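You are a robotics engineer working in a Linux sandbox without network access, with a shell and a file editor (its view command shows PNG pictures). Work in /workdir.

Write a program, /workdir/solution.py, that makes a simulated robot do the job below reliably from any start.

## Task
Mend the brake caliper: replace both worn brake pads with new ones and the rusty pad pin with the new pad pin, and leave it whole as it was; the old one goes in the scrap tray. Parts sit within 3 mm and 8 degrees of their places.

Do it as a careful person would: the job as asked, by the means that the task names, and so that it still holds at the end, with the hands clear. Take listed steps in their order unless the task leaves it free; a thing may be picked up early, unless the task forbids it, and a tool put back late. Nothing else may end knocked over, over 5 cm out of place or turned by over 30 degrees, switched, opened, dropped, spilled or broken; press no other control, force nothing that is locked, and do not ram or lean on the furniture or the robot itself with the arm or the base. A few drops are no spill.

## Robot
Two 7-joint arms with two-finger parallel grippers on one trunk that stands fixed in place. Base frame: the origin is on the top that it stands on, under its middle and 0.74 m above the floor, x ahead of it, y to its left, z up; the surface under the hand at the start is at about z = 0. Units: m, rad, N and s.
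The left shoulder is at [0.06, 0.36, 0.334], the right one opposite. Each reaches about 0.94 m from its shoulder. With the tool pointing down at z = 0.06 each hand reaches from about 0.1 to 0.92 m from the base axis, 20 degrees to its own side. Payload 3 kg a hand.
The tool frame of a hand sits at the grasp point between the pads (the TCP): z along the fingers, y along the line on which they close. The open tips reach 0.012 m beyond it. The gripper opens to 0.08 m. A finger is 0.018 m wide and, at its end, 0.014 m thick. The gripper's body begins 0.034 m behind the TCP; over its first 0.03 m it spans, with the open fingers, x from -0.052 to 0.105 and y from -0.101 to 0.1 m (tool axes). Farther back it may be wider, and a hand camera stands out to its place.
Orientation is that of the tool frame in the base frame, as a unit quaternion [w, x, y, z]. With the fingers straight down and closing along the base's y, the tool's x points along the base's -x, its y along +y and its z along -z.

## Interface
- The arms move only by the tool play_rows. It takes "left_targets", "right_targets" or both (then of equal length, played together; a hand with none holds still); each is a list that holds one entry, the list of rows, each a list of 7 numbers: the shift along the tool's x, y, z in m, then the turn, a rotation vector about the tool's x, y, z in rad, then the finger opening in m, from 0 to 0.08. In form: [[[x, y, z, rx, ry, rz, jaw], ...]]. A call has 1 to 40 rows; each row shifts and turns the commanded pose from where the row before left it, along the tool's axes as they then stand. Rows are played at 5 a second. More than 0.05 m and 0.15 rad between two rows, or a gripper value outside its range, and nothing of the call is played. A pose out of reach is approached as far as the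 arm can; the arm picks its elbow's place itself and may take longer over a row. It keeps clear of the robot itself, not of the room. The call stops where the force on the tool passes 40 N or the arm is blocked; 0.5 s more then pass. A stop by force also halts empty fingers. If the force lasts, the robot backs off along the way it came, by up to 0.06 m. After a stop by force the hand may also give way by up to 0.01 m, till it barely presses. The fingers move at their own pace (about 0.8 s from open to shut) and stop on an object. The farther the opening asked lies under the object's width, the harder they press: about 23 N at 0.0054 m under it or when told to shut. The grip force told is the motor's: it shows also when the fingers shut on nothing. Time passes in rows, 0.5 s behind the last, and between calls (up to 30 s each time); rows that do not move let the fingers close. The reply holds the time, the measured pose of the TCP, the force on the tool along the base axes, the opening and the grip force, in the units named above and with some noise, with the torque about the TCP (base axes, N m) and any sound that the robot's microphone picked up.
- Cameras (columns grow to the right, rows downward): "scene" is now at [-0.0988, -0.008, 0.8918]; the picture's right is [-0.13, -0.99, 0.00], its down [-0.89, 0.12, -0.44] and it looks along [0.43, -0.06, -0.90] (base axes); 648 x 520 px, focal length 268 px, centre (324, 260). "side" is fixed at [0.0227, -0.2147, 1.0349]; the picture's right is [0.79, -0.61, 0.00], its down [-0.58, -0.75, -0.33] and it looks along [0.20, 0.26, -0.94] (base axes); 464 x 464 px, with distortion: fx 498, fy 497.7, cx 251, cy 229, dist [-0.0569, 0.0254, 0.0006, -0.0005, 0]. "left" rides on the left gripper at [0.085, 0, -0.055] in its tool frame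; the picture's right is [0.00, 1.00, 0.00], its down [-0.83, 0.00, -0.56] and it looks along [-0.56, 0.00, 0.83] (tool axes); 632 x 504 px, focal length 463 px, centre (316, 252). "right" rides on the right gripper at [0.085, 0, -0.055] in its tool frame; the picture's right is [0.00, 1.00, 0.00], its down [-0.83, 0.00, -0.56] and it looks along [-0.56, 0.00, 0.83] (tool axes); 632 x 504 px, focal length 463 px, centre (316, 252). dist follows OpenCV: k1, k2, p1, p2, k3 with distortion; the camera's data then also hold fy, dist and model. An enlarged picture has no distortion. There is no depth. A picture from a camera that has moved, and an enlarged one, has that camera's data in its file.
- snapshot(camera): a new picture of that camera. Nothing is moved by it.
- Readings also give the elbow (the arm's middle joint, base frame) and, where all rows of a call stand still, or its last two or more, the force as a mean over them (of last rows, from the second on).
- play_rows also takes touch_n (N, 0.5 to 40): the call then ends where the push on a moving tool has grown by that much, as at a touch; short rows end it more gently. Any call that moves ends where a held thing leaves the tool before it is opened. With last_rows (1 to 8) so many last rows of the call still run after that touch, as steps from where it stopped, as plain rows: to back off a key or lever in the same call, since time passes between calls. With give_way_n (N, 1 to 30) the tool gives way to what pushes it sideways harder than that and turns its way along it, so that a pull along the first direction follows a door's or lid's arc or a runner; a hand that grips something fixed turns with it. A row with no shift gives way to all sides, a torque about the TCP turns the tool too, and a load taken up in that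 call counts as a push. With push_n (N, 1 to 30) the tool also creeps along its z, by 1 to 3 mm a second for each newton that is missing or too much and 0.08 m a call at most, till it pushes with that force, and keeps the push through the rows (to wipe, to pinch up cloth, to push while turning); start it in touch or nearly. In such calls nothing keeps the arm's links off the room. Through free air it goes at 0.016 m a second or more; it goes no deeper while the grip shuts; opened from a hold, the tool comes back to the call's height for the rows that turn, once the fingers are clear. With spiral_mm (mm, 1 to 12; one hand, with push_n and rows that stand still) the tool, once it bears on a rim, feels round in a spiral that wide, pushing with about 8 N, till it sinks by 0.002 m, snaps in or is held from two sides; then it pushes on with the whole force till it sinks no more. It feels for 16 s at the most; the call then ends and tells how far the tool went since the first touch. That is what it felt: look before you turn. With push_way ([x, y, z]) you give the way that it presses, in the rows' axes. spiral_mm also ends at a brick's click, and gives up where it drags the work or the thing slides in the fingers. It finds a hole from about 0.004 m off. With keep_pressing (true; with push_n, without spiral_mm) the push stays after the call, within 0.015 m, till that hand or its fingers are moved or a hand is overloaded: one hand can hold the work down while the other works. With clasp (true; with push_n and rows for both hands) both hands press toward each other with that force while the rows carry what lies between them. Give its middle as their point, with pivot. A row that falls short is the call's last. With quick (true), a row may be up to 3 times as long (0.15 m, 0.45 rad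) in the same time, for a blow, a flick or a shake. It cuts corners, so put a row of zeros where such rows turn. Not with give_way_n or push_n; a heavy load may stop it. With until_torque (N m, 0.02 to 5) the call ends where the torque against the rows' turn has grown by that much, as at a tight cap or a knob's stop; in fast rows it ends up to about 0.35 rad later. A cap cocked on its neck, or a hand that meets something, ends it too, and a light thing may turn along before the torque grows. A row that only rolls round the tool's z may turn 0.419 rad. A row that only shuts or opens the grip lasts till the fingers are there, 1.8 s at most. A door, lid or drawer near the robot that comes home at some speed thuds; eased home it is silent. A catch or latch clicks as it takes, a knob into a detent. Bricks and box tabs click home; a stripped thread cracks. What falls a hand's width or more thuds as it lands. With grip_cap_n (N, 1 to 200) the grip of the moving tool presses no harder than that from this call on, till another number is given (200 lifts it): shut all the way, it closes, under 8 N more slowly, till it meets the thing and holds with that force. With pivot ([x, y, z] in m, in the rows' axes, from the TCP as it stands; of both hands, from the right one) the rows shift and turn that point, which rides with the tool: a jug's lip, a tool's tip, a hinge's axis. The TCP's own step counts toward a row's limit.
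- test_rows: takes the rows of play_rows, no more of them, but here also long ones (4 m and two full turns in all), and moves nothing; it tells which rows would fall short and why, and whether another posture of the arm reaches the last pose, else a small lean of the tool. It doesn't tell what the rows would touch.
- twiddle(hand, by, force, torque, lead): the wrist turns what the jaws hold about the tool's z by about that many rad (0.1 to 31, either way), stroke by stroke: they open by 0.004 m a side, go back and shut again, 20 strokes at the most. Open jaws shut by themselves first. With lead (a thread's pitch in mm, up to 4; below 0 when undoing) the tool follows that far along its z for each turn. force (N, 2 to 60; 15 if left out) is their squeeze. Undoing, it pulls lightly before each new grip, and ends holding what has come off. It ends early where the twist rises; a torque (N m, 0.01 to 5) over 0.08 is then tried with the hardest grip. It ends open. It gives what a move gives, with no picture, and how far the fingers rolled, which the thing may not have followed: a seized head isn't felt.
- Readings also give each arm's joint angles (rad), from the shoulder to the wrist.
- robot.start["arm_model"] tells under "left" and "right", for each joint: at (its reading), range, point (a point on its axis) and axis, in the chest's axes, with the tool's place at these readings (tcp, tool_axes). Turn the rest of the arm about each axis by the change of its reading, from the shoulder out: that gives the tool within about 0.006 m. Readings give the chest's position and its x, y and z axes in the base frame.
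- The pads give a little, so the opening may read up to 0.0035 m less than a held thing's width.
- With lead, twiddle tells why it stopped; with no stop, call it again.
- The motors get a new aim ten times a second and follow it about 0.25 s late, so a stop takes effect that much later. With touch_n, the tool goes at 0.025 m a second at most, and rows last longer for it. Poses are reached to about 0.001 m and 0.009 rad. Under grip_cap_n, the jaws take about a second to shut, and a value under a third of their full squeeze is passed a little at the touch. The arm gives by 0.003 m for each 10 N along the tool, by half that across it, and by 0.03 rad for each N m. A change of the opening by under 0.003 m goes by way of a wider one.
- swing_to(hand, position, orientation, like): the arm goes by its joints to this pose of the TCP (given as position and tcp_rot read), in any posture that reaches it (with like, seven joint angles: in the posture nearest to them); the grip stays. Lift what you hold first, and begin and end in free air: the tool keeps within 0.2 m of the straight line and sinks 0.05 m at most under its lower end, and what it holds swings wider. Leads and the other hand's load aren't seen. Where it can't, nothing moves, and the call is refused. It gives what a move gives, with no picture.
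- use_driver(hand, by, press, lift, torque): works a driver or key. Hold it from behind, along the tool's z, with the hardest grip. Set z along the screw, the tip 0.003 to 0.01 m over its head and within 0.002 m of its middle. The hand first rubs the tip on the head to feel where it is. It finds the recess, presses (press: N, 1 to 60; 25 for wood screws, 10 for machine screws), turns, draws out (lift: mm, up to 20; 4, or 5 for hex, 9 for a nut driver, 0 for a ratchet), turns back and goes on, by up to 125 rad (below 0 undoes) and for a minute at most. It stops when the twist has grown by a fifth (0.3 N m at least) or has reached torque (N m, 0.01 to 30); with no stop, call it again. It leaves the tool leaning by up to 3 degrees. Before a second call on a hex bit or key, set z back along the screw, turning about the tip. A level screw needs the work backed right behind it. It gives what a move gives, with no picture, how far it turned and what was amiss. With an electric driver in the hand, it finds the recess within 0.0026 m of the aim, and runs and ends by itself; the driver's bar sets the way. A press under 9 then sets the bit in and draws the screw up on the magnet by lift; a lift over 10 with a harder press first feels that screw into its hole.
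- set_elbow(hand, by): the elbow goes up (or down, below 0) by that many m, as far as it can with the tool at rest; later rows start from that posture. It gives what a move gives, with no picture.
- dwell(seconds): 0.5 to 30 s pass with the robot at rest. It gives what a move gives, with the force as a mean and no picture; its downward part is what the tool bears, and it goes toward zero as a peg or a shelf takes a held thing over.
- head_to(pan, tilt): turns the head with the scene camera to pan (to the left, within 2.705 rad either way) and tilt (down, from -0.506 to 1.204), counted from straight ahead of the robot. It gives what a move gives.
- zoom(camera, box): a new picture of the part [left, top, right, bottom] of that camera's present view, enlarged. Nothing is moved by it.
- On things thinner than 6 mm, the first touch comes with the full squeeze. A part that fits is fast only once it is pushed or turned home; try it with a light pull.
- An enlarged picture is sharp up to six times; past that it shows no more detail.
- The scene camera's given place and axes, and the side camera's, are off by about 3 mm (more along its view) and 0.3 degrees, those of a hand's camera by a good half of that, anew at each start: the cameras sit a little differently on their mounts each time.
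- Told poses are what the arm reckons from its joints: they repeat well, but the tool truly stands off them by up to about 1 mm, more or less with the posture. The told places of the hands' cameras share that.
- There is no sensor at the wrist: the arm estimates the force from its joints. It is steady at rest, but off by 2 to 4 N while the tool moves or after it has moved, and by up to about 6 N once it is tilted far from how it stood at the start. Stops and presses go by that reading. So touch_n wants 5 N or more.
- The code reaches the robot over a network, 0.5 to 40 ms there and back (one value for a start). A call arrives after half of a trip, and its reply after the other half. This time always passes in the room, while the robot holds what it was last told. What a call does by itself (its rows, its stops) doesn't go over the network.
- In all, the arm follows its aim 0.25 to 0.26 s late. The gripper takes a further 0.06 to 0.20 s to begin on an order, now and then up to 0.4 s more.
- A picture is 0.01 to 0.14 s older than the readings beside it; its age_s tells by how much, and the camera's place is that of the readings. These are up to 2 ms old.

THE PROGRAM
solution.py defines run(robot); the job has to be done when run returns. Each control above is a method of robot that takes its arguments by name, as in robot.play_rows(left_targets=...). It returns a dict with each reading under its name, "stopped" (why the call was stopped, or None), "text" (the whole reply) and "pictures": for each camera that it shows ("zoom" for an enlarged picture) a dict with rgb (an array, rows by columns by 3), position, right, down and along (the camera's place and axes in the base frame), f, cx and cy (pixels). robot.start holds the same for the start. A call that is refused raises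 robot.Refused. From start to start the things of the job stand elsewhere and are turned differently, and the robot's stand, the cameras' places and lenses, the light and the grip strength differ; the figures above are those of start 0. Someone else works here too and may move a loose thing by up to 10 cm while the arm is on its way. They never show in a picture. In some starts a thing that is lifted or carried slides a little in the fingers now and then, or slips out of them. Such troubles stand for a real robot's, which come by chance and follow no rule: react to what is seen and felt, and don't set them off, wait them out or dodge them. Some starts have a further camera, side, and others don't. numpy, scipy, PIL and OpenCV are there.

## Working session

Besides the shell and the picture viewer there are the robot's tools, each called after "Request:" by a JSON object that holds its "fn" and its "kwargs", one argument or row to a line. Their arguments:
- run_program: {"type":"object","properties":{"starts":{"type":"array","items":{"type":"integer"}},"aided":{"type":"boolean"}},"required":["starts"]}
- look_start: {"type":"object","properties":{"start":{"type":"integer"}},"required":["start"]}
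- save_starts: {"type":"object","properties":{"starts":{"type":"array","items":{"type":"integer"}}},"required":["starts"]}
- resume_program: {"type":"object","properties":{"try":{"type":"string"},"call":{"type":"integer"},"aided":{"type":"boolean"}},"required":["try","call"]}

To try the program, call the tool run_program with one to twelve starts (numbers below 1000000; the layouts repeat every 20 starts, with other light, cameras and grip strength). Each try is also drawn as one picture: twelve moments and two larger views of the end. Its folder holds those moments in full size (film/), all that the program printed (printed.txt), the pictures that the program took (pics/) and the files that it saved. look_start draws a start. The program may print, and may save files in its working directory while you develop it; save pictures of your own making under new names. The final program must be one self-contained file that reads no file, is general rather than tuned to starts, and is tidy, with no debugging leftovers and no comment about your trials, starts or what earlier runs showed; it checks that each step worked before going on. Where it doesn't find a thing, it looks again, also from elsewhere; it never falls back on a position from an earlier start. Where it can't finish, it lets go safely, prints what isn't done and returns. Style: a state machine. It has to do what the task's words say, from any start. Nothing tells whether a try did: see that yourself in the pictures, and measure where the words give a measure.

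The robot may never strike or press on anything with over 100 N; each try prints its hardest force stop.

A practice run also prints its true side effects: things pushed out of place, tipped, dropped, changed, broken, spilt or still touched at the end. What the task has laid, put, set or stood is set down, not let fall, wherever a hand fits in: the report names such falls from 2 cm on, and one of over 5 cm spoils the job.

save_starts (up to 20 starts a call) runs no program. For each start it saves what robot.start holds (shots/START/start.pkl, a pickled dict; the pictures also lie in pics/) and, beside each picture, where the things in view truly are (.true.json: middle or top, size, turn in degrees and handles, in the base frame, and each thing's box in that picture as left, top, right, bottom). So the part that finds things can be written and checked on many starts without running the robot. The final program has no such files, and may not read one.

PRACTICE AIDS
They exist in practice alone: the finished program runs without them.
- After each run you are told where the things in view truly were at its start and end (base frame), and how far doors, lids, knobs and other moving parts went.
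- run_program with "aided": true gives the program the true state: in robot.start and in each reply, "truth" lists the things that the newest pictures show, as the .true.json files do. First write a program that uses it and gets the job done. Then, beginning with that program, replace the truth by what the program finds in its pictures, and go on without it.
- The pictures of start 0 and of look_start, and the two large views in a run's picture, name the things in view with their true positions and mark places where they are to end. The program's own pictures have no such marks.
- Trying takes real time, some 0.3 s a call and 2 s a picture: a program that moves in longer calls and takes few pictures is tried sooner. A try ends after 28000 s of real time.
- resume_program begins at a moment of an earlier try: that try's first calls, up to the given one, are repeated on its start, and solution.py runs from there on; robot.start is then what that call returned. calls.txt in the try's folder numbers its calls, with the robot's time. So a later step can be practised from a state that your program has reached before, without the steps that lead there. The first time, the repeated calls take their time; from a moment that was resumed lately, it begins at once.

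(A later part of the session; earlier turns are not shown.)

View /workdir/dev/out.png

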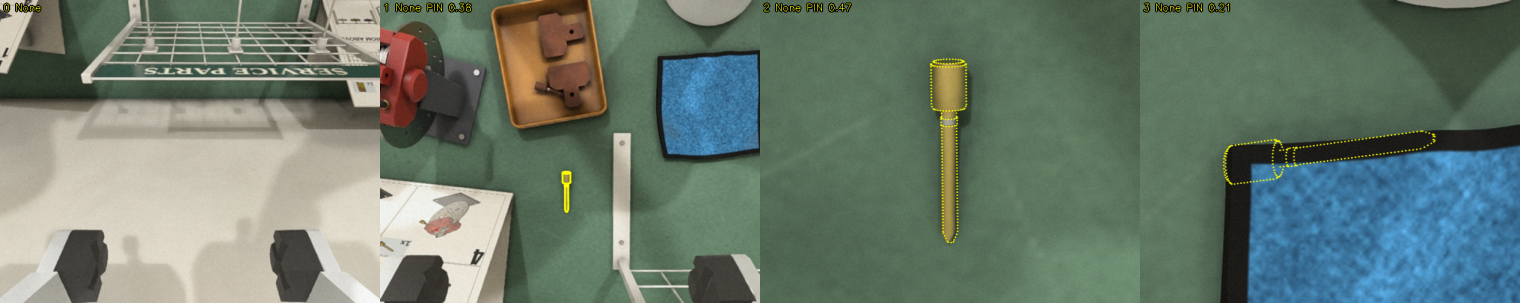

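```bash
cd /workdir && wc -l src/*.py && cat src/70_job.py
```

```text
  250 src/10_geometry.py
  213 src/20_models.py
  213 src/30_vision.py
  293 src/40_arm.py
  248 src/50_bench.py
  325 src/60_plans.py
  433 src/70_job.py
 1975 total


# -------------------------------------------------------------------------------------- the job

class State(Enum):
    SURVEY = auto()         # calibrate the cameras and look over the bench
    TAKE_STOCK = auto()     # see which way the caliper faces and where the parts sit
    CHOOSE = auto()         # decide what is to be done next
    SEARCH = auto()         # look for a missing thing from several sides
    APPROACH = auto()       # bring a hand over the part and look at it closely
    GRASP = auto()
    DRAW_OUT = auto()       # take the part clear and see how it sits in the fingers
    SCRAP = auto()
    FIT_PAD = auto()
    FIT_PIN = auto()
    SET_ASIDE = auto()      # lay a part on the table to take it anew
    INSPECT = auto()        # look over the finished work
    GIVE_UP = auto()
    LEAVE = auto()
    END = auto()


OVERVIEW_EYE, BENCH_MIDDLE = np.array([330.0, 0.0, 700.0]), np.array([350.0, 0.0, 0.0])
BENCH_BACK = np.array([(500.0, y, 0.0) for y in (0, -220, 220)])
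HOVER = 60.0
SWINGS = (-90, -60, -30, 30, 60, 90)
MOST_SETBACKS = 18
MOST_STATES = 400
MOST_TESTS = 60
HINGE_GRIP, PAD_PUSH, PIN_PUSH, MOST_PULL = 6.0, 14.0, 26.0, 30.0   # N
PROBES = ((0, -0.8), (0, -2.6), (1.8, -0.8), (-1.8, -0.8), (0, 1))  # where the pin's tip feels for the bore, in turn


class Job:
    """The state machine. Each state is the method of its name, which gives the next state."""

    def __init__(self, robot):
        self.robot = robot
        self.arms = [Arm(robot, "right"), Arm(robot, "left")]
        self.bench = Bench()
        self.part = self.bench.parts[0]
        self.plan = None                    # of the latest pick
        self.attempt, self.failures = None, []      # the latest plan, and those that came to grief
        self.probes = itertools.cycle(PROBES)
        self.overview = None
        self.missing, self.last_seen = None, {}
        self.stock_taken = self.inspected = False

    def run(self):
        state = State.SURVEY
        for count in itertools.count():
            if (count > MOST_STATES or self.part.setbacks > MOST_SETBACKS) and state is not State.LEAVE:
                state = State.GIVE_UP
            try:
                state = getattr(self, state.name.lower())()
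            except Exception as trouble:    # whatever it is, the job ends with the hands empty and clear
                state = self.after_trouble(state, trouble)
            if state is State.END:
                return

    def after_trouble(self, state, trouble):
        print(f"{state.name}, {self.part.name}: {trouble}")
        self.part.setbacks += 1
        if isinstance(trouble, Slipped):
            self.last_seen[self.part] = self.arm.tool[:3, 3]
        elif self.attempt:
            self.failures += [self.attempt] * (4 if isinstance(trouble, Blocked) else 1)
        if state in (State.GIVE_UP, State.LEAVE):
            return State(state.value + 1)
        return State.DRAW_OUT if self.arm.load else State.CHOOSE

    # Helpers of the states

    def best_plan(self, plans, *surcharges):
        """The cheapest of the plans that has room and is in reach. Its arm takes over; the other is parked."""
        self.attempt = None
        self.arm.withdraw()
        at_work = self.arm
        ranking = cheapest(
            plans, lambda plan: (plan.arm is not at_work) + 1.5 * sum(map(plan.resembles, self.failures)),
            lambda plan: plan.hindrance(self.bench), lambda plan: plan.rehearse(self.bench), *surcharges)
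        for _, plan in itertools.islice(ranking, MOST_TESTS):
            if plan.arm is not self.arm:
                self.arm.park()
                self.arm = plan.arm
            if self.arm.parked or plan.route.angles is READY_ANGLES:
                self.arm.swing(READY_ANGLES)
            plan.rehearse(self.bench, self.arm.outsets()[:1])
            if plan.route and self.arm.reaches(plan.route.poses + plan.visit()):
                self.attempt = plan
                return plan
        raise NoRoom("no hand has room for it")

    def go_in(self, plan, short=0.0):
        """Brings the hand to this far before the plan's first pose."""
        self.arm.move(*plan.route.poses, pace=FAST)
        self.arm.exit = plan.way_in(np.inf, 0)[1] if any(plan.sidestep) else None
        self.arm.move(*plan.way_in(np.inf, short))
        self.arm.settle()

    def look_from(self, eye, target, rolls=range(0, 360, 30)):
        arms = [self.arm] if self.arm.load else self.arms
        plan = self.best_plan(plan for arm in arms for plan in lookouts(arm, eye, target, rolls))
        if not self.arm.load:
            self.arm.opening = 80.0
        self.go_in(plan)

    def look_over(self, fixture):
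        """Looks down on a fixture and finds it anew, as it may have been moved."""
        away = unit((fixture.middle - self.bench.caliper.middle) * (1, 1, 0))
        self.look_from(fixture.middle * (1, 1, 0) + 30 * away + (0, 0, 400), fixture.middle)
        return self.bench.hunt_fixture(fixture, self.arm, fixture.middle, 110)

    def confirm(self, thing, doubt):
        return self.bench.confirm(thing, self.arm.picture(thing.middle, thing.model.radius + 12), doubt)

    def miss(self, thing):
        """Leads to the search for a thing that is not where it was."""
        if thing.pose is not None:
            self.last_seen[thing] = thing.middle
        if thing in self.bench.parts:
            thing.pose = None
        self.missing = thing
        return State.SEARCH

    def find_part(self, part, spot):
        """Looks for a part around a spot. What looks like it has to do so from a second side as well."""
        bench, first_eye = self.bench, (self.arm.tool @ self.arm.mount)[:3, 3]
        for pose in distinct((each.pose for each in bench.hunt_part(part, self.arm, spot)), 10, 2):
            middle = place(pose, [part.model.middle])[0]
            eyes = [eye - 70 * UP for eye, _ in vantages(middle) if norm(eye - first_eye) > 90]
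            self.look_from(min(eyes, key=lambda eye: bench.obscurity(part.model, pose, eye)), middle)
            sighting = bench.examine(part, self.arm, pose)
            if sighting:
                bench.note(part, sighting.pose)
                return True
        return False

    def see_load(self):
        """Sees how the part sits in the fingers now."""
        arm, load = self.arm, self.arm.load
        picture = arm.picture(place(arm.tool, [load.middle])[0], load.model.radius + 8, past_load=False)
        sightings = [fit(load.model, arm.tool @ load.pose, picture, doubt)
                     for doubt in HELD_DOUBTS[load.model] + (() if self.plan.grip.cost < 4 else (GUESS_DOUBT,))]
        if max(sighting.weight for sighting in sightings) < SURE_MATCH[load.model]:
            swung = (about(FINGER_TIP * UP, turn(y=angle)) @ load.pose for angle in SWINGS)
            sightings += [fit(load.model, arm.tool @ pose, picture, HELD_DOUBTS[load.model][-1]) for pose in swung]
        best = max(sighting.weight for sighting in sightings)
        sighting = next(sighting for sighting in sightings if sighting.weight > best - 0.02)
        if sighting.weight < LEAST_MATCH[load.model]:
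            return False
        load.pose = inv(arm.tool) @ sighting.pose
        return True

    def plan_to_fit(self):
        """The plan to fit the held part; None if the grip does not allow it."""
        if self.failures and self.failures[-1] is self.attempt:
            self.look_over(self.bench.caliper)
        with contextlib.suppress(NoRoom):
            return self.best_plan(fittings(self.arm, self.bench, self.part, self.plan.grip, self.arm.load.pose))
        return None

    def check_place(self, fixture, doubt):
        """Looks whether the part has stayed where it was put."""
        if not self.look_over(fixture):
            return self.miss(fixture)
        return State.CHOOSE if self.confirm(self.part, doubt) else self.miss(self.part)

    def let_go(self, plan, pose):
        """Opens the fingers; the part is expected to come to rest in that pose."""
        self.bench.note(self.part, pose)
        self.arm.open(plan.opening)

    def lay_down(self, plan):
        """From over its spot: sets the part on the ground, lets a pad hinge over until it lies, and lets go."""
        arm = self.arm
        arm.move(backed(plan.tools[0], 35))
        self.see_load()
        planned, actual = place(np.array([plan.laid[0], plan.tools[0] @ arm.load.pose]), arm.load.model.corners)
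        if abs(planned[:, 2].min() - actual[:, 2].min()) > 2.5:
            raise Trouble("it has slid in the fingers")
        if arm.ease_down(plan.tools[0]) and distance(arm.tool, plan.tools[0]) > 15:
            raise Trouble("something is in the way where it was to lie")
        if len(plan.tools) > 1:
            arm.squeeze(HINGE_GRIP)
            arm.move(*plan.tools[1:], pace=GENTLE)
        self.let_go(plan, plan.laid[-1])
        arm.withdraw()

    def table_spots(self):
        spots = self.bench.bare_spots(self.overview)
        costs = [norm((spot - self.bench.caliper.middle)[:2]) / 100 + abs(spot[1]) / 100 for spot in spots]
        return [(shift(*spots[index]), costs[index]) for index in np.argsort(costs)[:40]]

    # The states

    def survey(self):
        for arm in reversed(self.arms):
            arm.swing(READY_ANGLES)
            arm.calibrate()
            if arm is not self.arm:
                arm.park()
        self.look_from(OVERVIEW_EYE, BENCH_MIDDLE, rolls=(90, 270))
        self.overview = self.arm.picture()
        for fixture in self.bench.fixtures:
            self.bench.hunt_fixture(fixture, self.arm, BENCH_MIDDLE, 330)
        for obstacle, spot in itertools.product(self.bench.obstacles, BENCH_BACK):
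            if obstacle.pose is None:
                self.look_from(OVERVIEW_EYE + spot * (0, 0.5, 0), spot, rolls=(90, 270))
                self.bench.hunt_fixture(obstacle, self.arm, spot, 330)
        return State.CHOOSE

    def take_stock(self):
        caliper, rusty_pin = self.bench.caliper, self.bench.parts[0]
        aside = np.append(circle(20, 7)[self.part.setbacks % 7] * self.part.setbacks, 240)
        self.look_from(caliper.middle + aside, caliper.middle)
        picture = self.arm.picture(caliper.middle, CALIPER.radius)
        if not self.bench.confirm(caliper, picture, STANDING_DOUBT):
            return self.miss(caliper)
        poses = [caliper.pose, caliper.pose @ turn(z=180)]
        matches = [self.bench.sighting(rusty_pin, pose @ PIN_SEAT, picture, (2, 1, 1, 1, 1, 1)).match for pose in poses]
        if max(matches) < 1.3 * min(matches):
            raise Trouble("it is not clear on which side its head is")
        caliper.pose = poses[np.argmax(matches)]
        for part in self.bench.parts:
            part.pose = part.source.pose @ part.berth
        self.stock_taken = True
        return State.CHOOSE

    def choose(self):
        if self.overview is None:
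            return State.SURVEY
        for fixture in self.bench.fixtures:
            if fixture.pose is None:
                return self.miss(fixture)
        if not self.stock_taken:
            return State.TAKE_STOCK
        if self.arm.load:
            if not self.part.seats:
                return State.SCRAP
            return State.FIT_PIN if self.part.model is PIN else State.FIT_PAD
        for part in self.bench.parts:
            if not self.bench.is_done(part):
                self.part, self.inspected = part, False
                return self.miss(part) if part.pose is None else State.APPROACH
        return State.LEAVE if self.inspected else State.INSPECT

    def search(self):
        thing, bench = self.missing, self.bench
        self.part.setbacks += 1
        loose = thing in bench.parts
        if loose:
            for fixture in (bench.holder, bench.tray):
                if not self.look_over(fixture):
                    return self.miss(fixture)
        for eye, spot in vantages(self.last_seen.get(thing, BENCH_MIDDLE)):
            with contextlib.suppress(NoRoom):
                self.look_from(eye, spot)
                if self.find_part(thing, spot) if loose else bench.hunt_fixture(thing, self.arm, spot, 170):
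                    return State.CHOOSE
        print(f"SEARCH: {thing.name} is nowhere to be seen")
        return State.GIVE_UP

    def approach(self):
        part, bearer = self.part, self.bench.bearer(self.part)
        grips = GRIPS[part.model]
        grips = grips + [skewed(grip, part, angle) for grip in grips for angle in SKEWS if part in self.last_seen]
        try:
            self.plan = self.best_plan(pickings(self.arms, self.bench, part, grips))
        except NoRoom:
            self.miss(part)
            raise
        self.arm.opening = max(self.plan.opening, 36.0)
        self.go_in(self.plan, HOVER)
        if bearer in (self.bench.caliper, self.bench.holder) and not self.confirm(bearer, STANDING_DOUBT):
            return self.miss(bearer)
        hidden = part.model is PIN and self.bench.depth_in_bore(part.pose) > 0
        if not hidden and not self.confirm(part, SEATED_DOUBT if bearer is part.source else LOOSE_DOUBT):
            return self.miss(part)
        planned, tool = self.plan.tools[0], part.pose @ self.plan.grip.pose
        self.plan.tools = [tool]
        if distance(planned, tool) > 8 or self.plan.hindrance(self.bench, slack=1.0) == np.inf:
            raise Trouble("it does not lie as it seemed to")
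        return State.GRASP

    def grasp(self):
        arm, part, grip = self.arm, self.part, self.plan.grip
        tool = self.plan.tools[0]
        arm.opening = self.plan.opening
        arm.move(*self.plan.way_in(HOVER - 5, 30))
        skimming = part.model is PAD and self.bench.room(place(tool, finger_skin(grip.width)), 2, part) < 0.9
        if arm.ease_down(shift(z=-0.8 * skimming) @ tool) and distance(arm.tool, tool) > 2.5:
            self.miss(part)
            raise Trouble("the fingers met something on their way to it")
        arm.squeeze()
        if not (grip.width - 3.5 if grip.proper else 2) < arm.gap < grip.width + 2:
            if arm.gap < grip.width or not self.bench.is_nested(part, part.pose):
                self.miss(part)
            arm.open(self.plan.opening)
            raise Trouble("the fingers did not close on it as they should")
        turned = grip.square and arm.gap < grip.square.width + 1
        held = inv(grip.square.pose) if turned else inv(arm.tool) @ part.pose
        arm.load, part.pose = Thing(part.name, part.model, squared(held) if part.model is PIN else held), None
        return State.DRAW_OUT

    def draw_out(self):
        arm = self.arm
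        depth = self.bench.depth_in_bore(arm.tool @ arm.load.pose) if self.part.model is PIN else 0
        if depth > 0:
            clear = shift(*self.bench.caliper.pose[:3, 0] * (depth + 8)) @ arm.aim
        else:
            clear = backed(arm.aim, 40) if arm.exit is None else arm.exit
        start = arm.aim
        arm.squeeze()
        if arm.feel(clear, pace=GENTLE, force=MOST_PULL):
            arm.move(start, pace=GENTLE)
            self.let_go(self.plan, arm.tool @ arm.load.pose)
            raise Blocked("it does not come free")
        arm.withdraw()
        arm.settle()
        return State.CHOOSE if self.see_load() or not self.part.seats else State.SET_ASIDE

    def scrap(self):
        arm, tray, grip = self.arm, self.bench.tray, self.plan.grip
        try:
            plan = self.best_plan(layings(arm, grip, ways_to_lay(arm.load, grip), tray_spots(tray, self.part.model)))
        except NoRoom:
            return State.SET_ASIDE
        self.go_in(plan, 100)
        sighting = self.bench.sighting(tray, tray.pose, arm.picture(), STANDING_DOUBT)
        if sighting.in_view > 0.15 and (sighting.match < 0.3 or distance(sighting.pose, tray.pose) > 8):
            self.look_over(tray)
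            raise Trouble("the scrap tray is not where it was")
        self.lay_down(plan)
        return self.check_place(tray, (12, 8, 8, 10, 20, 10))

    def fit_pad(self):
        arm, caliper = self.arm, self.bench.caliper
        plan = self.plan_to_fit()
        if plan is None:
            return State.SET_ASIDE
        self.go_in(plan, 75)
        self.confirm(caliper, STANDING_DOUBT)
        if not self.see_load():
            raise Trouble("it is not seen clearly in the fingers")

        def tool(inward, height):
            return caliper.pose @ plan.seat @ shift(-inward, 0, height - plan.seat[2, 3]) @ inv(arm.load.pose)

        # The foot enters well clear of the housing's edge, then moves out so that the lining passes the disc.
        arm.move(tool(2, 70), tool(2, 58), pace=GENTLE)
        arm.settle()
        arm.feel(tool(2, 54), tool(2, 31), tool(-0.6, 29), tool(-0.6, 22), tool(0, 16), tool(0, plan.seat[2, 3] - 1),
                 force=PAD_PUSH)
        if distance(arm.tool, tool(0, 0)) > 14:
            raise Trouble("it caught on its way into the caliper")
        self.let_go(plan, tool(0, 0.5) @ arm.load.pose)
        arm.move(backed(arm.aim, 20), pace=GENTLE)
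        return self.check_place(caliper, SEATED_DOUBT)

    def fit_pin(self):
        arm, caliper = self.arm, self.bench.caliper
        plan = self.plan_to_fit()
        if plan is None:
            return State.SET_ASIDE
        probe = np.array(next(self.probes))

        def tool(outward, aside=probe):
            return caliper.pose @ shift(outward, *aside) @ plan.seat @ inv(squared(arm.load.pose))

        self.go_in(plan, 80)
        arm.move(backed(plan.tools[-1], 50))
        arm.settle()
        self.confirm(caliper, STANDING_DOUBT)
        arm.move(backed(tool(PIN_STANDOFF + 8), 40), tool(PIN_STANDOFF + 8))
        arm.settle()
        if not self.see_load():
            raise Trouble("it is not seen clearly in the fingers")
        arm.move(tool(PIN_STANDOFF + 4), tool(PIN_STANDOFF), pace=GENTLE)
        arm.settle()
        if arm.feel(tool(PIN_STANDOFF - 2), tool(PIN_LENGTH - 6), pace=CREEPING, force=10):
            raise Trouble("its tip missed the bore")
        if arm.feel(tool(18, probe / 2), force=15) or arm.feel(tool(10, probe / 2), pace=CREEPING, force=15):
            raise Trouble("it caught on its way through the pads")
        arm.feel(tool(-4, probe / 2), pace=CREEPING, force=PIN_PUSH)
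        self.probes = itertools.cycle(PROBES)
        self.let_go(plan, arm.tool @ arm.load.pose)
        arm.move(backed(arm.aim, 15), pace=GENTLE)
        return self.check_place(caliper, SEATED_DOUBT)

    def set_aside(self):
        arm, grip = self.arm, self.plan.grip
        plan = self.best_plan(layings(arm, grip, ways_to_lay(arm.load, grip), self.table_spots()),
                              lambda plan: prospect(self.arms, self.bench, self.part, plan.laid[-1]))
        self.go_in(plan, 35)
        self.lay_down(plan)
        return self.miss(self.part)

    def inspect(self):
        self.inspected = True
        for fixture, doubt in ((self.bench.caliper, SEATED_DOUBT), (self.bench.tray, LOOSE_DOUBT)):
            if not self.look_over(fixture):
                return self.miss(fixture)
            for part in self.bench.riders(fixture):
                if not self.confirm(part, doubt):
                    return self.miss(part)
        return State.CHOOSE

    def give_up(self):
        arm = self.arm
        with contextlib.suppress(Trouble):
            if arm.load:
                self.set_aside()
        if arm.load:
            arm.feel(shift(z=-arm.aim[2, 3]) @ arm.aim, pace=GENTLE)
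            arm.open(self.plan.opening)
        return State.LEAVE

    def leave(self):
        try:
            self.arm.park()
        except (Trouble, self.robot.Refused) as trouble:
            print(f"The hand could not be parked: {trouble}")
        undone = [f"{part.name} is not in {'its seat' if part.seats else 'the scrap tray'}"
                  for part in self.bench.parts if not self.bench.is_done(part)]
        print("Not done: " + "; ".join(undone) + "." if undone else
              "Done: the new pads and the new pin are in the caliper, the old ones in the scrap tray.")
        return State.END


def run(robot):
    Job(robot).run()
```

```bash
cd /workdir && cat src/60_plans.py
```

```text
# ------------------------------------------------------------------------------------- planning

MOST_SLANT = 62.0
REGRIP_COST = 30.0
PIN_STANDOFF = PIN_LENGTH + 5
TIP_RADIUS = 8.0
SWING_RADIUS = 20.0     # pushed this far off its middle, a lying part turns as much as it slides


def shortfall(margin, needed, wanted):
    """From 0 where a margin is as wanted to 1 where it is just as needed; below that infinite."""
    return max(wanted - margin, 0) / (wanted - needed) if margin >= needed else np.inf


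@dataclass
class Route:
    poses: list
    angles: np.ndarray          # of the joints at its beginning
    cost: float
    history: np.ndarray = None  # of the joint angles, until the hand is back from the place of work


@dataclass(eq=False)
class Plan:
    """One way for an arm to do a step."""
    arm: Arm
    tools: list                 # the tool's poses at the place of work
    width: float                # of what is between the fingers
    cost: float
    sidestep: tuple = NO_STEP   # from there to where the hand comes down and rises
    grip: Grip = None
    lifted: Part = None         # the part that is picked up
    laid: list = ()             # the poses that a part takes while it is laid down
    seat: np.ndarray = None     # the pose in the caliper at which a part is let go
    onward: "Plan" = None       # the step after this one, which has to be possible as well
    opening: float = None       # the widest for which there is room
    route: Route = None

    def __post_init__(self):
        span, roll = self.arm.posture(self.tools[-1])
        self.cost += slant(self.tools[-1]) / 15 + 3 * shortfall(180 - abs(roll), 10, 55)
        self.cost += 8 * shortfall(norm(span), 130, 300) + 3 * shortfall(720 - norm(span), 5, 70)
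        self.cost += self.onward.cost if self.onward else 0

    def way_in(self, far, near):
        """The poses from one distance before the place of work to another."""
        return [backed(self.tools[0], length, self.sidestep)
                for length in (far, np.clip(norm(self.sidestep), near, far), near)]

    def visit(self):
        """The poses from the travel height to the place of work and back."""
        return [*self.way_in(np.inf, 0),
                *(backed(self.tools[-1], length, self.sidestep) for length in (0, norm(self.sidestep), np.inf))]

    def resembles(self, other):
        apart = np.abs(self.tools[0] - other.tools[0])
        return self.arm is other.arm and apart[:, :3].max() < 0.2 and apart.max() < 10

    def crowding(self, bench, *checks, slack=0.0):
        """The cost of how near points come to things; a check is points, gaps needed and wanted, and a weight."""
        cost = 0.0
        for points, needed, wanted, weight in checks:
            if cost < np.inf:
                points = np.reshape(points, (-1, 3))
                gap = min(bench.room(points, wanted), self.arm.neighbour.gaps(points, wanted).min())
                cost += weight * shortfall(gap + slack, needed, wanted)
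        return cost

    def hindrance(self, bench, slack=0.0):
        """The cost of tight spots for the hand on its way in and out; infinite where there is no room."""
        lengths = (0, 12, 30, 50, 75, 110, 160, 220, 290)
        tools = [self.tools[-1], *(backed(self.tools[0], length, self.sidestep) for length in lengths)]
        if distance(self.tools[0], self.tools[-1]) > 5:
            tools += [backed(self.tools[-1], length) for length in lengths[2::2]]
        tools = np.array(tools)
        for spare, risk in ((12, 0.0), (6, 1.5)):
            self.opening = min(self.width + spare, 80.0)
            tips = place(tools, finger_skin(self.opening + (8 if self.laid else 0)))
            cost = risk + self.crowding(bench, (tips, 0.1, 1, 0.5), slack=slack)
            if cost < np.inf:
                break
        if self.laid and cost < np.inf:
            swept = place(np.array(self.laid), self.arm.load.model.skin)
            swept[..., 2] = np.maximum(swept[..., 2], swept[..., 2].min() + 8)
            cost += self.crowding(bench, (swept[:-1], 2.5, 5, 2), (swept[-1], -10, 5, 8))
        if cost < np.inf:
            cost += self.crowding(bench, (place(tools, HAND_BONES), ARM_RADIUS, ARM_RADIUS + 10, 1),
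                                  (place(tools, HAND_SKIN), 4, 20, 4), slack=2 * slack)
        if self.lifted and cost < np.inf:
            swept = place(tools[2:] @ inv(self.grip.pose), self.lifted.model.skin).reshape(-1, 3)
            cost += 3 * shortfall(bench.room(swept, 1, self.lifted), -4, -1)
        return cost + (self.onward.hindrance(bench, slack) if self.onward and cost < np.inf else 0)

    def strain(self, bench, route):
        """The cost of how the whole arm moves on a route and at the place of work."""
        linkage, tools = self.arm.linkage, np.array(route.poses[2:-2])
        if self.crowding(bench, (place(tools, finger_skin(80)), 30, 31, 1), (place(tools, HAND_SKIN), 10, 11, 1)) > 2:
            return np.inf
        route.history = linkage.follow(route.angles, route.poses + self.visit())
        if route.history is None:
            return np.inf
        history = route.history[min(3, len(route.history) - 1):]
        leeway, twist = np.abs(history[:, None] - linkage.limits).min(), abs(history[-1, 2])
        bones = [linkage.bones(angles) for angles in history]
        return (4 * shortfall(leeway, 0, 0.1) + 2 * max(twist - 0.7, 0)
                + self.crowding(bench, (bones, ARM_RADIUS, ARM_RADIUS + 30, 4)))

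    def rehearse(self, bench, outsets=None):
        """Chooses the best route from one of the outsets, and gives its cost."""
        visit = self.visit()
        routes = [Route([start, *self.arm.route(start, visit[0], height)], angles, cost + height / 1000)
                  for start, angles, cost in outsets or self.arm.outsets() for height in (TRAVEL_HEIGHT, 400, 500)]
        cost, self.route = next(cheapest(routes, lambda route: self.strain(bench, route)), (np.inf, None))
        if self.onward and self.route:
            cost += self.onward.rehearse(bench, [(visit[-1], self.route.history[-1], 0.0)])
        return cost


def cheapest(plans, *surcharges, limit=np.inf):
    """The plans with their whole costs, cheapest first. A surcharge is worked out only when it may matter."""
    queue = [(plan.cost, number, 0, plan) for number, plan in enumerate(plans)]
    heapq.heapify(queue)
    while queue and queue[0][0] < limit:
        cost, number, paid, plan = heapq.heappop(queue)
        if paid == len(surcharges):
            yield cost, plan
        else:
            heapq.heappush(queue, (cost + surcharges[paid](plan), number, paid + 1, plan))


def sidesteps(tool):
    """Steps by which a leaning hand may come in under something, with their costs."""
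    yield NO_STEP, 0.0
    if slant(tool) > 10:
        back = -unit(tool[:3, 2] * (1, 1, 0))
        yield 30 * back + 30 * UP, 0.5
        yield 70 * back + 25 * UP, 1.0


def lookouts(arm, eye, target, rolls):
    """Plans to hold the camera at the eye, with the target in the free upper part of its picture."""
    camera = shift(*eye) @ turn(*tipped(-UP, np.subtract(target, eye))) @ DOWN
    for roll in rolls:
        tool = camera @ turn(z=roll) @ turn(x=-15 if arm.load else -4) @ inv(arm.mount)
        yield Plan(arm, [tool], 80.0, norm(rotation_between(arm.aim, tool)) / 90)


def vantages(spot):
    """Eyes and spots on the table to look at, in ever wider rings around a spot."""
    for aside, outward in (([(0, 0)], 0), (circle(150, 4), 0.4), (circle(240, 6), 1)):
        for offset in aside:
            eye = np.clip(spot[:2] + offset, (150, -380), (440, 380))
            yield np.append(eye, 480), np.append(spot[:2] + np.multiply(offset, outward), 0)


def fittings(arm, bench, part, grip, held):
    """Plans to bring a part that is held so to a free seat in the caliper."""
    if not grip.proper:
        return
    if part.model is PIN:
        choices = [(PIN_SEAT @ turn(x=roll), (PIN_STANDOFF, 1.5), 0.0) for roll in (0, -20, 20)]
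        held = squared(held)
    else:
        choices = [(seat @ shift(z=height), (0,), height / 4)
                   for seat in bench.free_seats(part) for height in (0, 6, 12)]
    for seat, stations, cost in choices:
        tools = [bench.caliper.pose @ seat @ shift(x) @ inv(held) for x in stations]
        if slant(tools[0]) < MOST_SLANT:
            yield Plan(arm, tools, grip.width, cost, seat=seat)


def cost_to_reach_into(arm, bench, tray):
    plans = [Plan(arm, [spot @ shift(z=20) @ turn(z=yaw) @ DOWN], TAB_WIDTH, 0.0)
             for spot, _ in tray_spots(tray, PAD) for yaw in range(0, 360, 45)]
    return np.mean(sorted(min(plan.cost + plan.hindrance(bench), 10) for plan in plans)[:8])


def usable(grips, bench, part):
    """The grips for which there is room right at the part, each with the risk that the fingers snag as they close."""
    def room(points, *apart):
        if not len(grips):
            return np.zeros(0)
        return bench.room([place(part.pose @ grip.pose, points(grip)) for grip in grips], 5, *apart)

    grips = np.array([grip for grip in grips if grip and slant(part.pose @ grip.pose) < MOST_SLANT])
    grips = grips[room(lambda grip: finger_skin(min(grip.width + 6, 80))) > 0.1]
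    grips = grips[room(lambda _: HAND_SKIN[::3]) > 4]
    wide, shut = room(lambda grip: finger_skin(grip.width + 12), part), room(lambda grip: finger_skin(grip.width), part)
    return zip(grips, 3 * np.maximum(np.minimum(wide, 1.5) - shut, 0))


def pickings(arms, bench, part, grips):
    """Plans to pick a part up; those from which it gets to its place easily cost less."""
    depth = bench.depth_in_bore(part.pose) if part.model is PIN else 0
    guided = depth > 0 or part.model is PAD and part.pose[2, 2] > 0.95
    scrapping = {arm: cost_to_reach_into(arm, bench, bench.tray) for arm in arms if not part.seats}
    for (grip, risk), arm in itertools.product(usable(grips, bench, part), arms):
        tool = part.pose @ grip.pose
        tools = [tool, shift(*bench.caliper.pose[:3, 0] * depth) @ tool]
        if part.seats:
            sequels = [(plan, 0.0) for plan in fittings(arm, bench, part, grip, inv(grip.pose))]
            sequels.append((None, REGRIP_COST))
        else:
            sequels = [(None, scrapping[arm])]
        steps = [(NO_STEP, 0.0)] if guided else sidesteps(tool)
        for (step, detour), (onward, delay) in itertools.product(steps, sequels):
            yield Plan(arm, tools, grip.width, grip.cost + risk + detour + delay, step, grip, None if guided else part,
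                       onward=onward)


def hinging(load, pitch, lean):
    """Poses of tool and pad while the pad, with its foot pressed on the ground, hinges in the fingers to a lean."""
    hinge = place(load.pose, [PAD_HINGE])[0]
    tools, poses = [], []
    for angle in np.linspace(0, lean - pitch - lean_in_hand(load.pose), 7):
        held = about(hinge, turn(y=angle)) @ load.pose
        pose = DOWN @ turn(y=pitch) @ held
        poses.append(PAD.resting(shift(*-place(pose, [(0, 0, -PAD_FOOT)])[0]) @ pose, -0.7))
        tools.append(poses[-1] @ inv(held))
    return tools, poses


def lean_in_hand(held):
    """How far the foot of a held pad has swung toward the camera."""
    return np.degrees(np.arctan2(-held[0, 2], -held[2, 2]))


def toppled(model, pose):
    """The pose in which a part ends that is let go while it leans on its lowest point."""
    corners = place(pose, model.corners)
    return model.resting(levelled(model, pose, corners[corners[:, 2].argmin()]), 0)


def ways_to_lay(load, grip):
    """Ways to lay a held part flat near the origin: the poses of the tool and of the part, and a cost."""
    for side, pitch in itertools.product(SIDES, (20, 12, 0)):
        if grip.proper and grip.width == TAB_WIDTH and 10 < pitch + side * lean_in_hand(load.pose) < 70:
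            tools, poses = hinging(load, side * pitch, side * 76)
            yield tools, [*poses, toppled(PAD, poses[-1])], (20 - pitch) / 10 + (side < 0)
    axis = (DOWN @ load.pose)[:3, 0]
    for aim in [axis * (1, 1, 0)] if load.model is PIN else [UP, -UP]:
        levelling = tipped(axis, aim)
        for angle in {min(norm(levelling), limit) for limit in (0, 15, 30, 45) if norm(levelling) - limit < 65}:
            for roll in (0, -20, 20) if load.model is PIN else (0,):
                pose = load.model.resting(turn(*unit(levelling) * angle) @ DOWN @ load.pose @ turn(x=roll), 0.3)
                yield [pose @ inv(load.pose)], [pose, toppled(load.model, pose)], (norm(levelling) - angle) / 8


def layings(arm, grip, ways, spots):
    """Plans for these ways of setting the held part down, at each spot (a pose and a cost) and turned every way."""
    for (tools, poses, cost), (spot, remoteness), yaw in itertools.product(ways, spots, range(0, 360, 30)):
        frame = spot @ turn(z=yaw) @ shift(*-place(poses[-1], [arm.load.model.middle])[0, :2])
        yield Plan(arm, frame @ tools, grip.width, cost + remoteness + (yaw % 90 > 0), laid=list(frame @ poses))


def prospect(arms, bench, part, pose):
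    """How much harder than usual it would be to go on with a part that lies so."""
    part.pose = pose
    plans = pickings(arms, bench, part, [grip for grip in GRIPS[part.model] if grip.proper and grip.cost < 3])
    ranking = cheapest(plans, lambda plan: plan.hindrance(bench),
                       lambda plan: plan.rehearse(bench, [(plan.arm.ready, READY_ANGLES, 0.0)]), limit=REGRIP_COST)
    cost, _ = next(ranking, (REGRIP_COST + 5, None))
    part.pose = None
    return max(cost - (17 if part.model is PAD else 7), 0)


def tray_spots(tray, model):
    """Spots in the tray; those that leave the most room for the other parts cost least."""
    best = (34, 0) if model is PIN else (24, 38)
    for x, y in itertools.product((-best[0], 0, best[0]), (-38, 0, 38)):
        yield tray.pose @ shift(x, y, TRAY_FLOOR), norm(np.abs((x, y)) - best) / 15


def raked(part, track):
    """The pose that a lying part takes when a fingertip is drawn along the track."""
    pose = part.pose
    for tip in track:
        points = place(pose, [part.model.middle, *part.model.skin]) * (1, 1, 0)
        contact = points[norm(points - tip, axis=1).argmin()]
        way = unit(unit(contact - tip) + 0.7 * unit(track[-1] - track[0]))
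        lever = np.cross(contact - points[0], way)[2] / SWING_RADIUS
        step = max(TIP_RADIUS - norm(contact - tip), 0) / (1 + lever ** 2)
        pose = shift(*way * step) @ about(points[0], turn(z=np.degrees(step * lever / SWING_RADIUS))) @ pose
    return pose


def strokes(bench, part):
    """Strokes of a fingertip that move a lying part: how hemmed in it would end, and the stroke's two ends."""
    outline = place(part.pose, part.model.skin) * (1, 1, 0)
    for angle, aside, length in itertools.product(range(0, 360, 20), range(-30, 31, 10), (30, 60)):
        line = place(shift(*part.middle[:2]) @ turn(z=angle), [(x, aside, 0) for x in range(-60, 60, 2)])
        first = np.argmax(norm(line[:, None] - outline, axis=2).min(1) < TIP_RADIUS + 7)
        track = line[first:first + length // 2]
        points = place(raked(part, track), part.model.skin)
        if norm(points * (1, 1, 0) - outline, axis=1).max() > 8 and bench.room(points, 1, part) > -1.5:
            over = np.array([[*points.mean(0)[:2], 60]])
            yield sum((1 - thing.gaps(over, 150)[0] / 150) ** 2 for thing in bench.others(*bench.parts)), track[[0, -1]]


def rakes():
    """Poses of the tool in which its lowest fingertip stands on the origin, each with its opening."""
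    for yaw, pitch, side in itertools.product(range(0, 360, 15), (20, 0, -20, -40), SIDES):
        for roll, opening in ((3, 12), (22, 12), (3, 80), (12, 80), (22, 80)):
            tool = turn(z=yaw) @ DOWN @ turn(y=pitch) @ turn(x=side * roll)
            tip = place(tool, [(0, side * (opening / 2 + 7), FINGER_TIP - 3)])[0]
            yield shift(*-tip[:2], -place(tool, finger_skin(opening))[:, 2].min()) @ tool, opening


def rakings(arms, bench, part):
    """Plans to push a part that no hand can grasp toward the open."""
    floor = shift(z=place(part.pose, part.model.corners)[:, 2].min() + 1.5)
    tools, openings = map(np.array, zip(*rakes()))
    tips = np.array([place(floor @ tool, finger_skin(opening)) for tool, opening in zip(tools, openings)])
    hands, plans = place(floor @ tools, HAND_SKIN[::3]), []
    for confinement, ends in sorted(strokes(bench, part), key=lambda stroke: stroke[0]):
        free = np.flatnonzero(bench.room(tips + ends[0], 1) > 0.5)
        for end in ends:
            free = free[bench.room(hands[free] + end, 5) > 4]
        plans += [Plan(arm, [shift(*end) @ floor @ tools[index] for end in ends], openings[index] - 12, 30 * confinement)
                  for index in free for arm in arms]
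        if len(plans) > 600:
            break
    return plans
```

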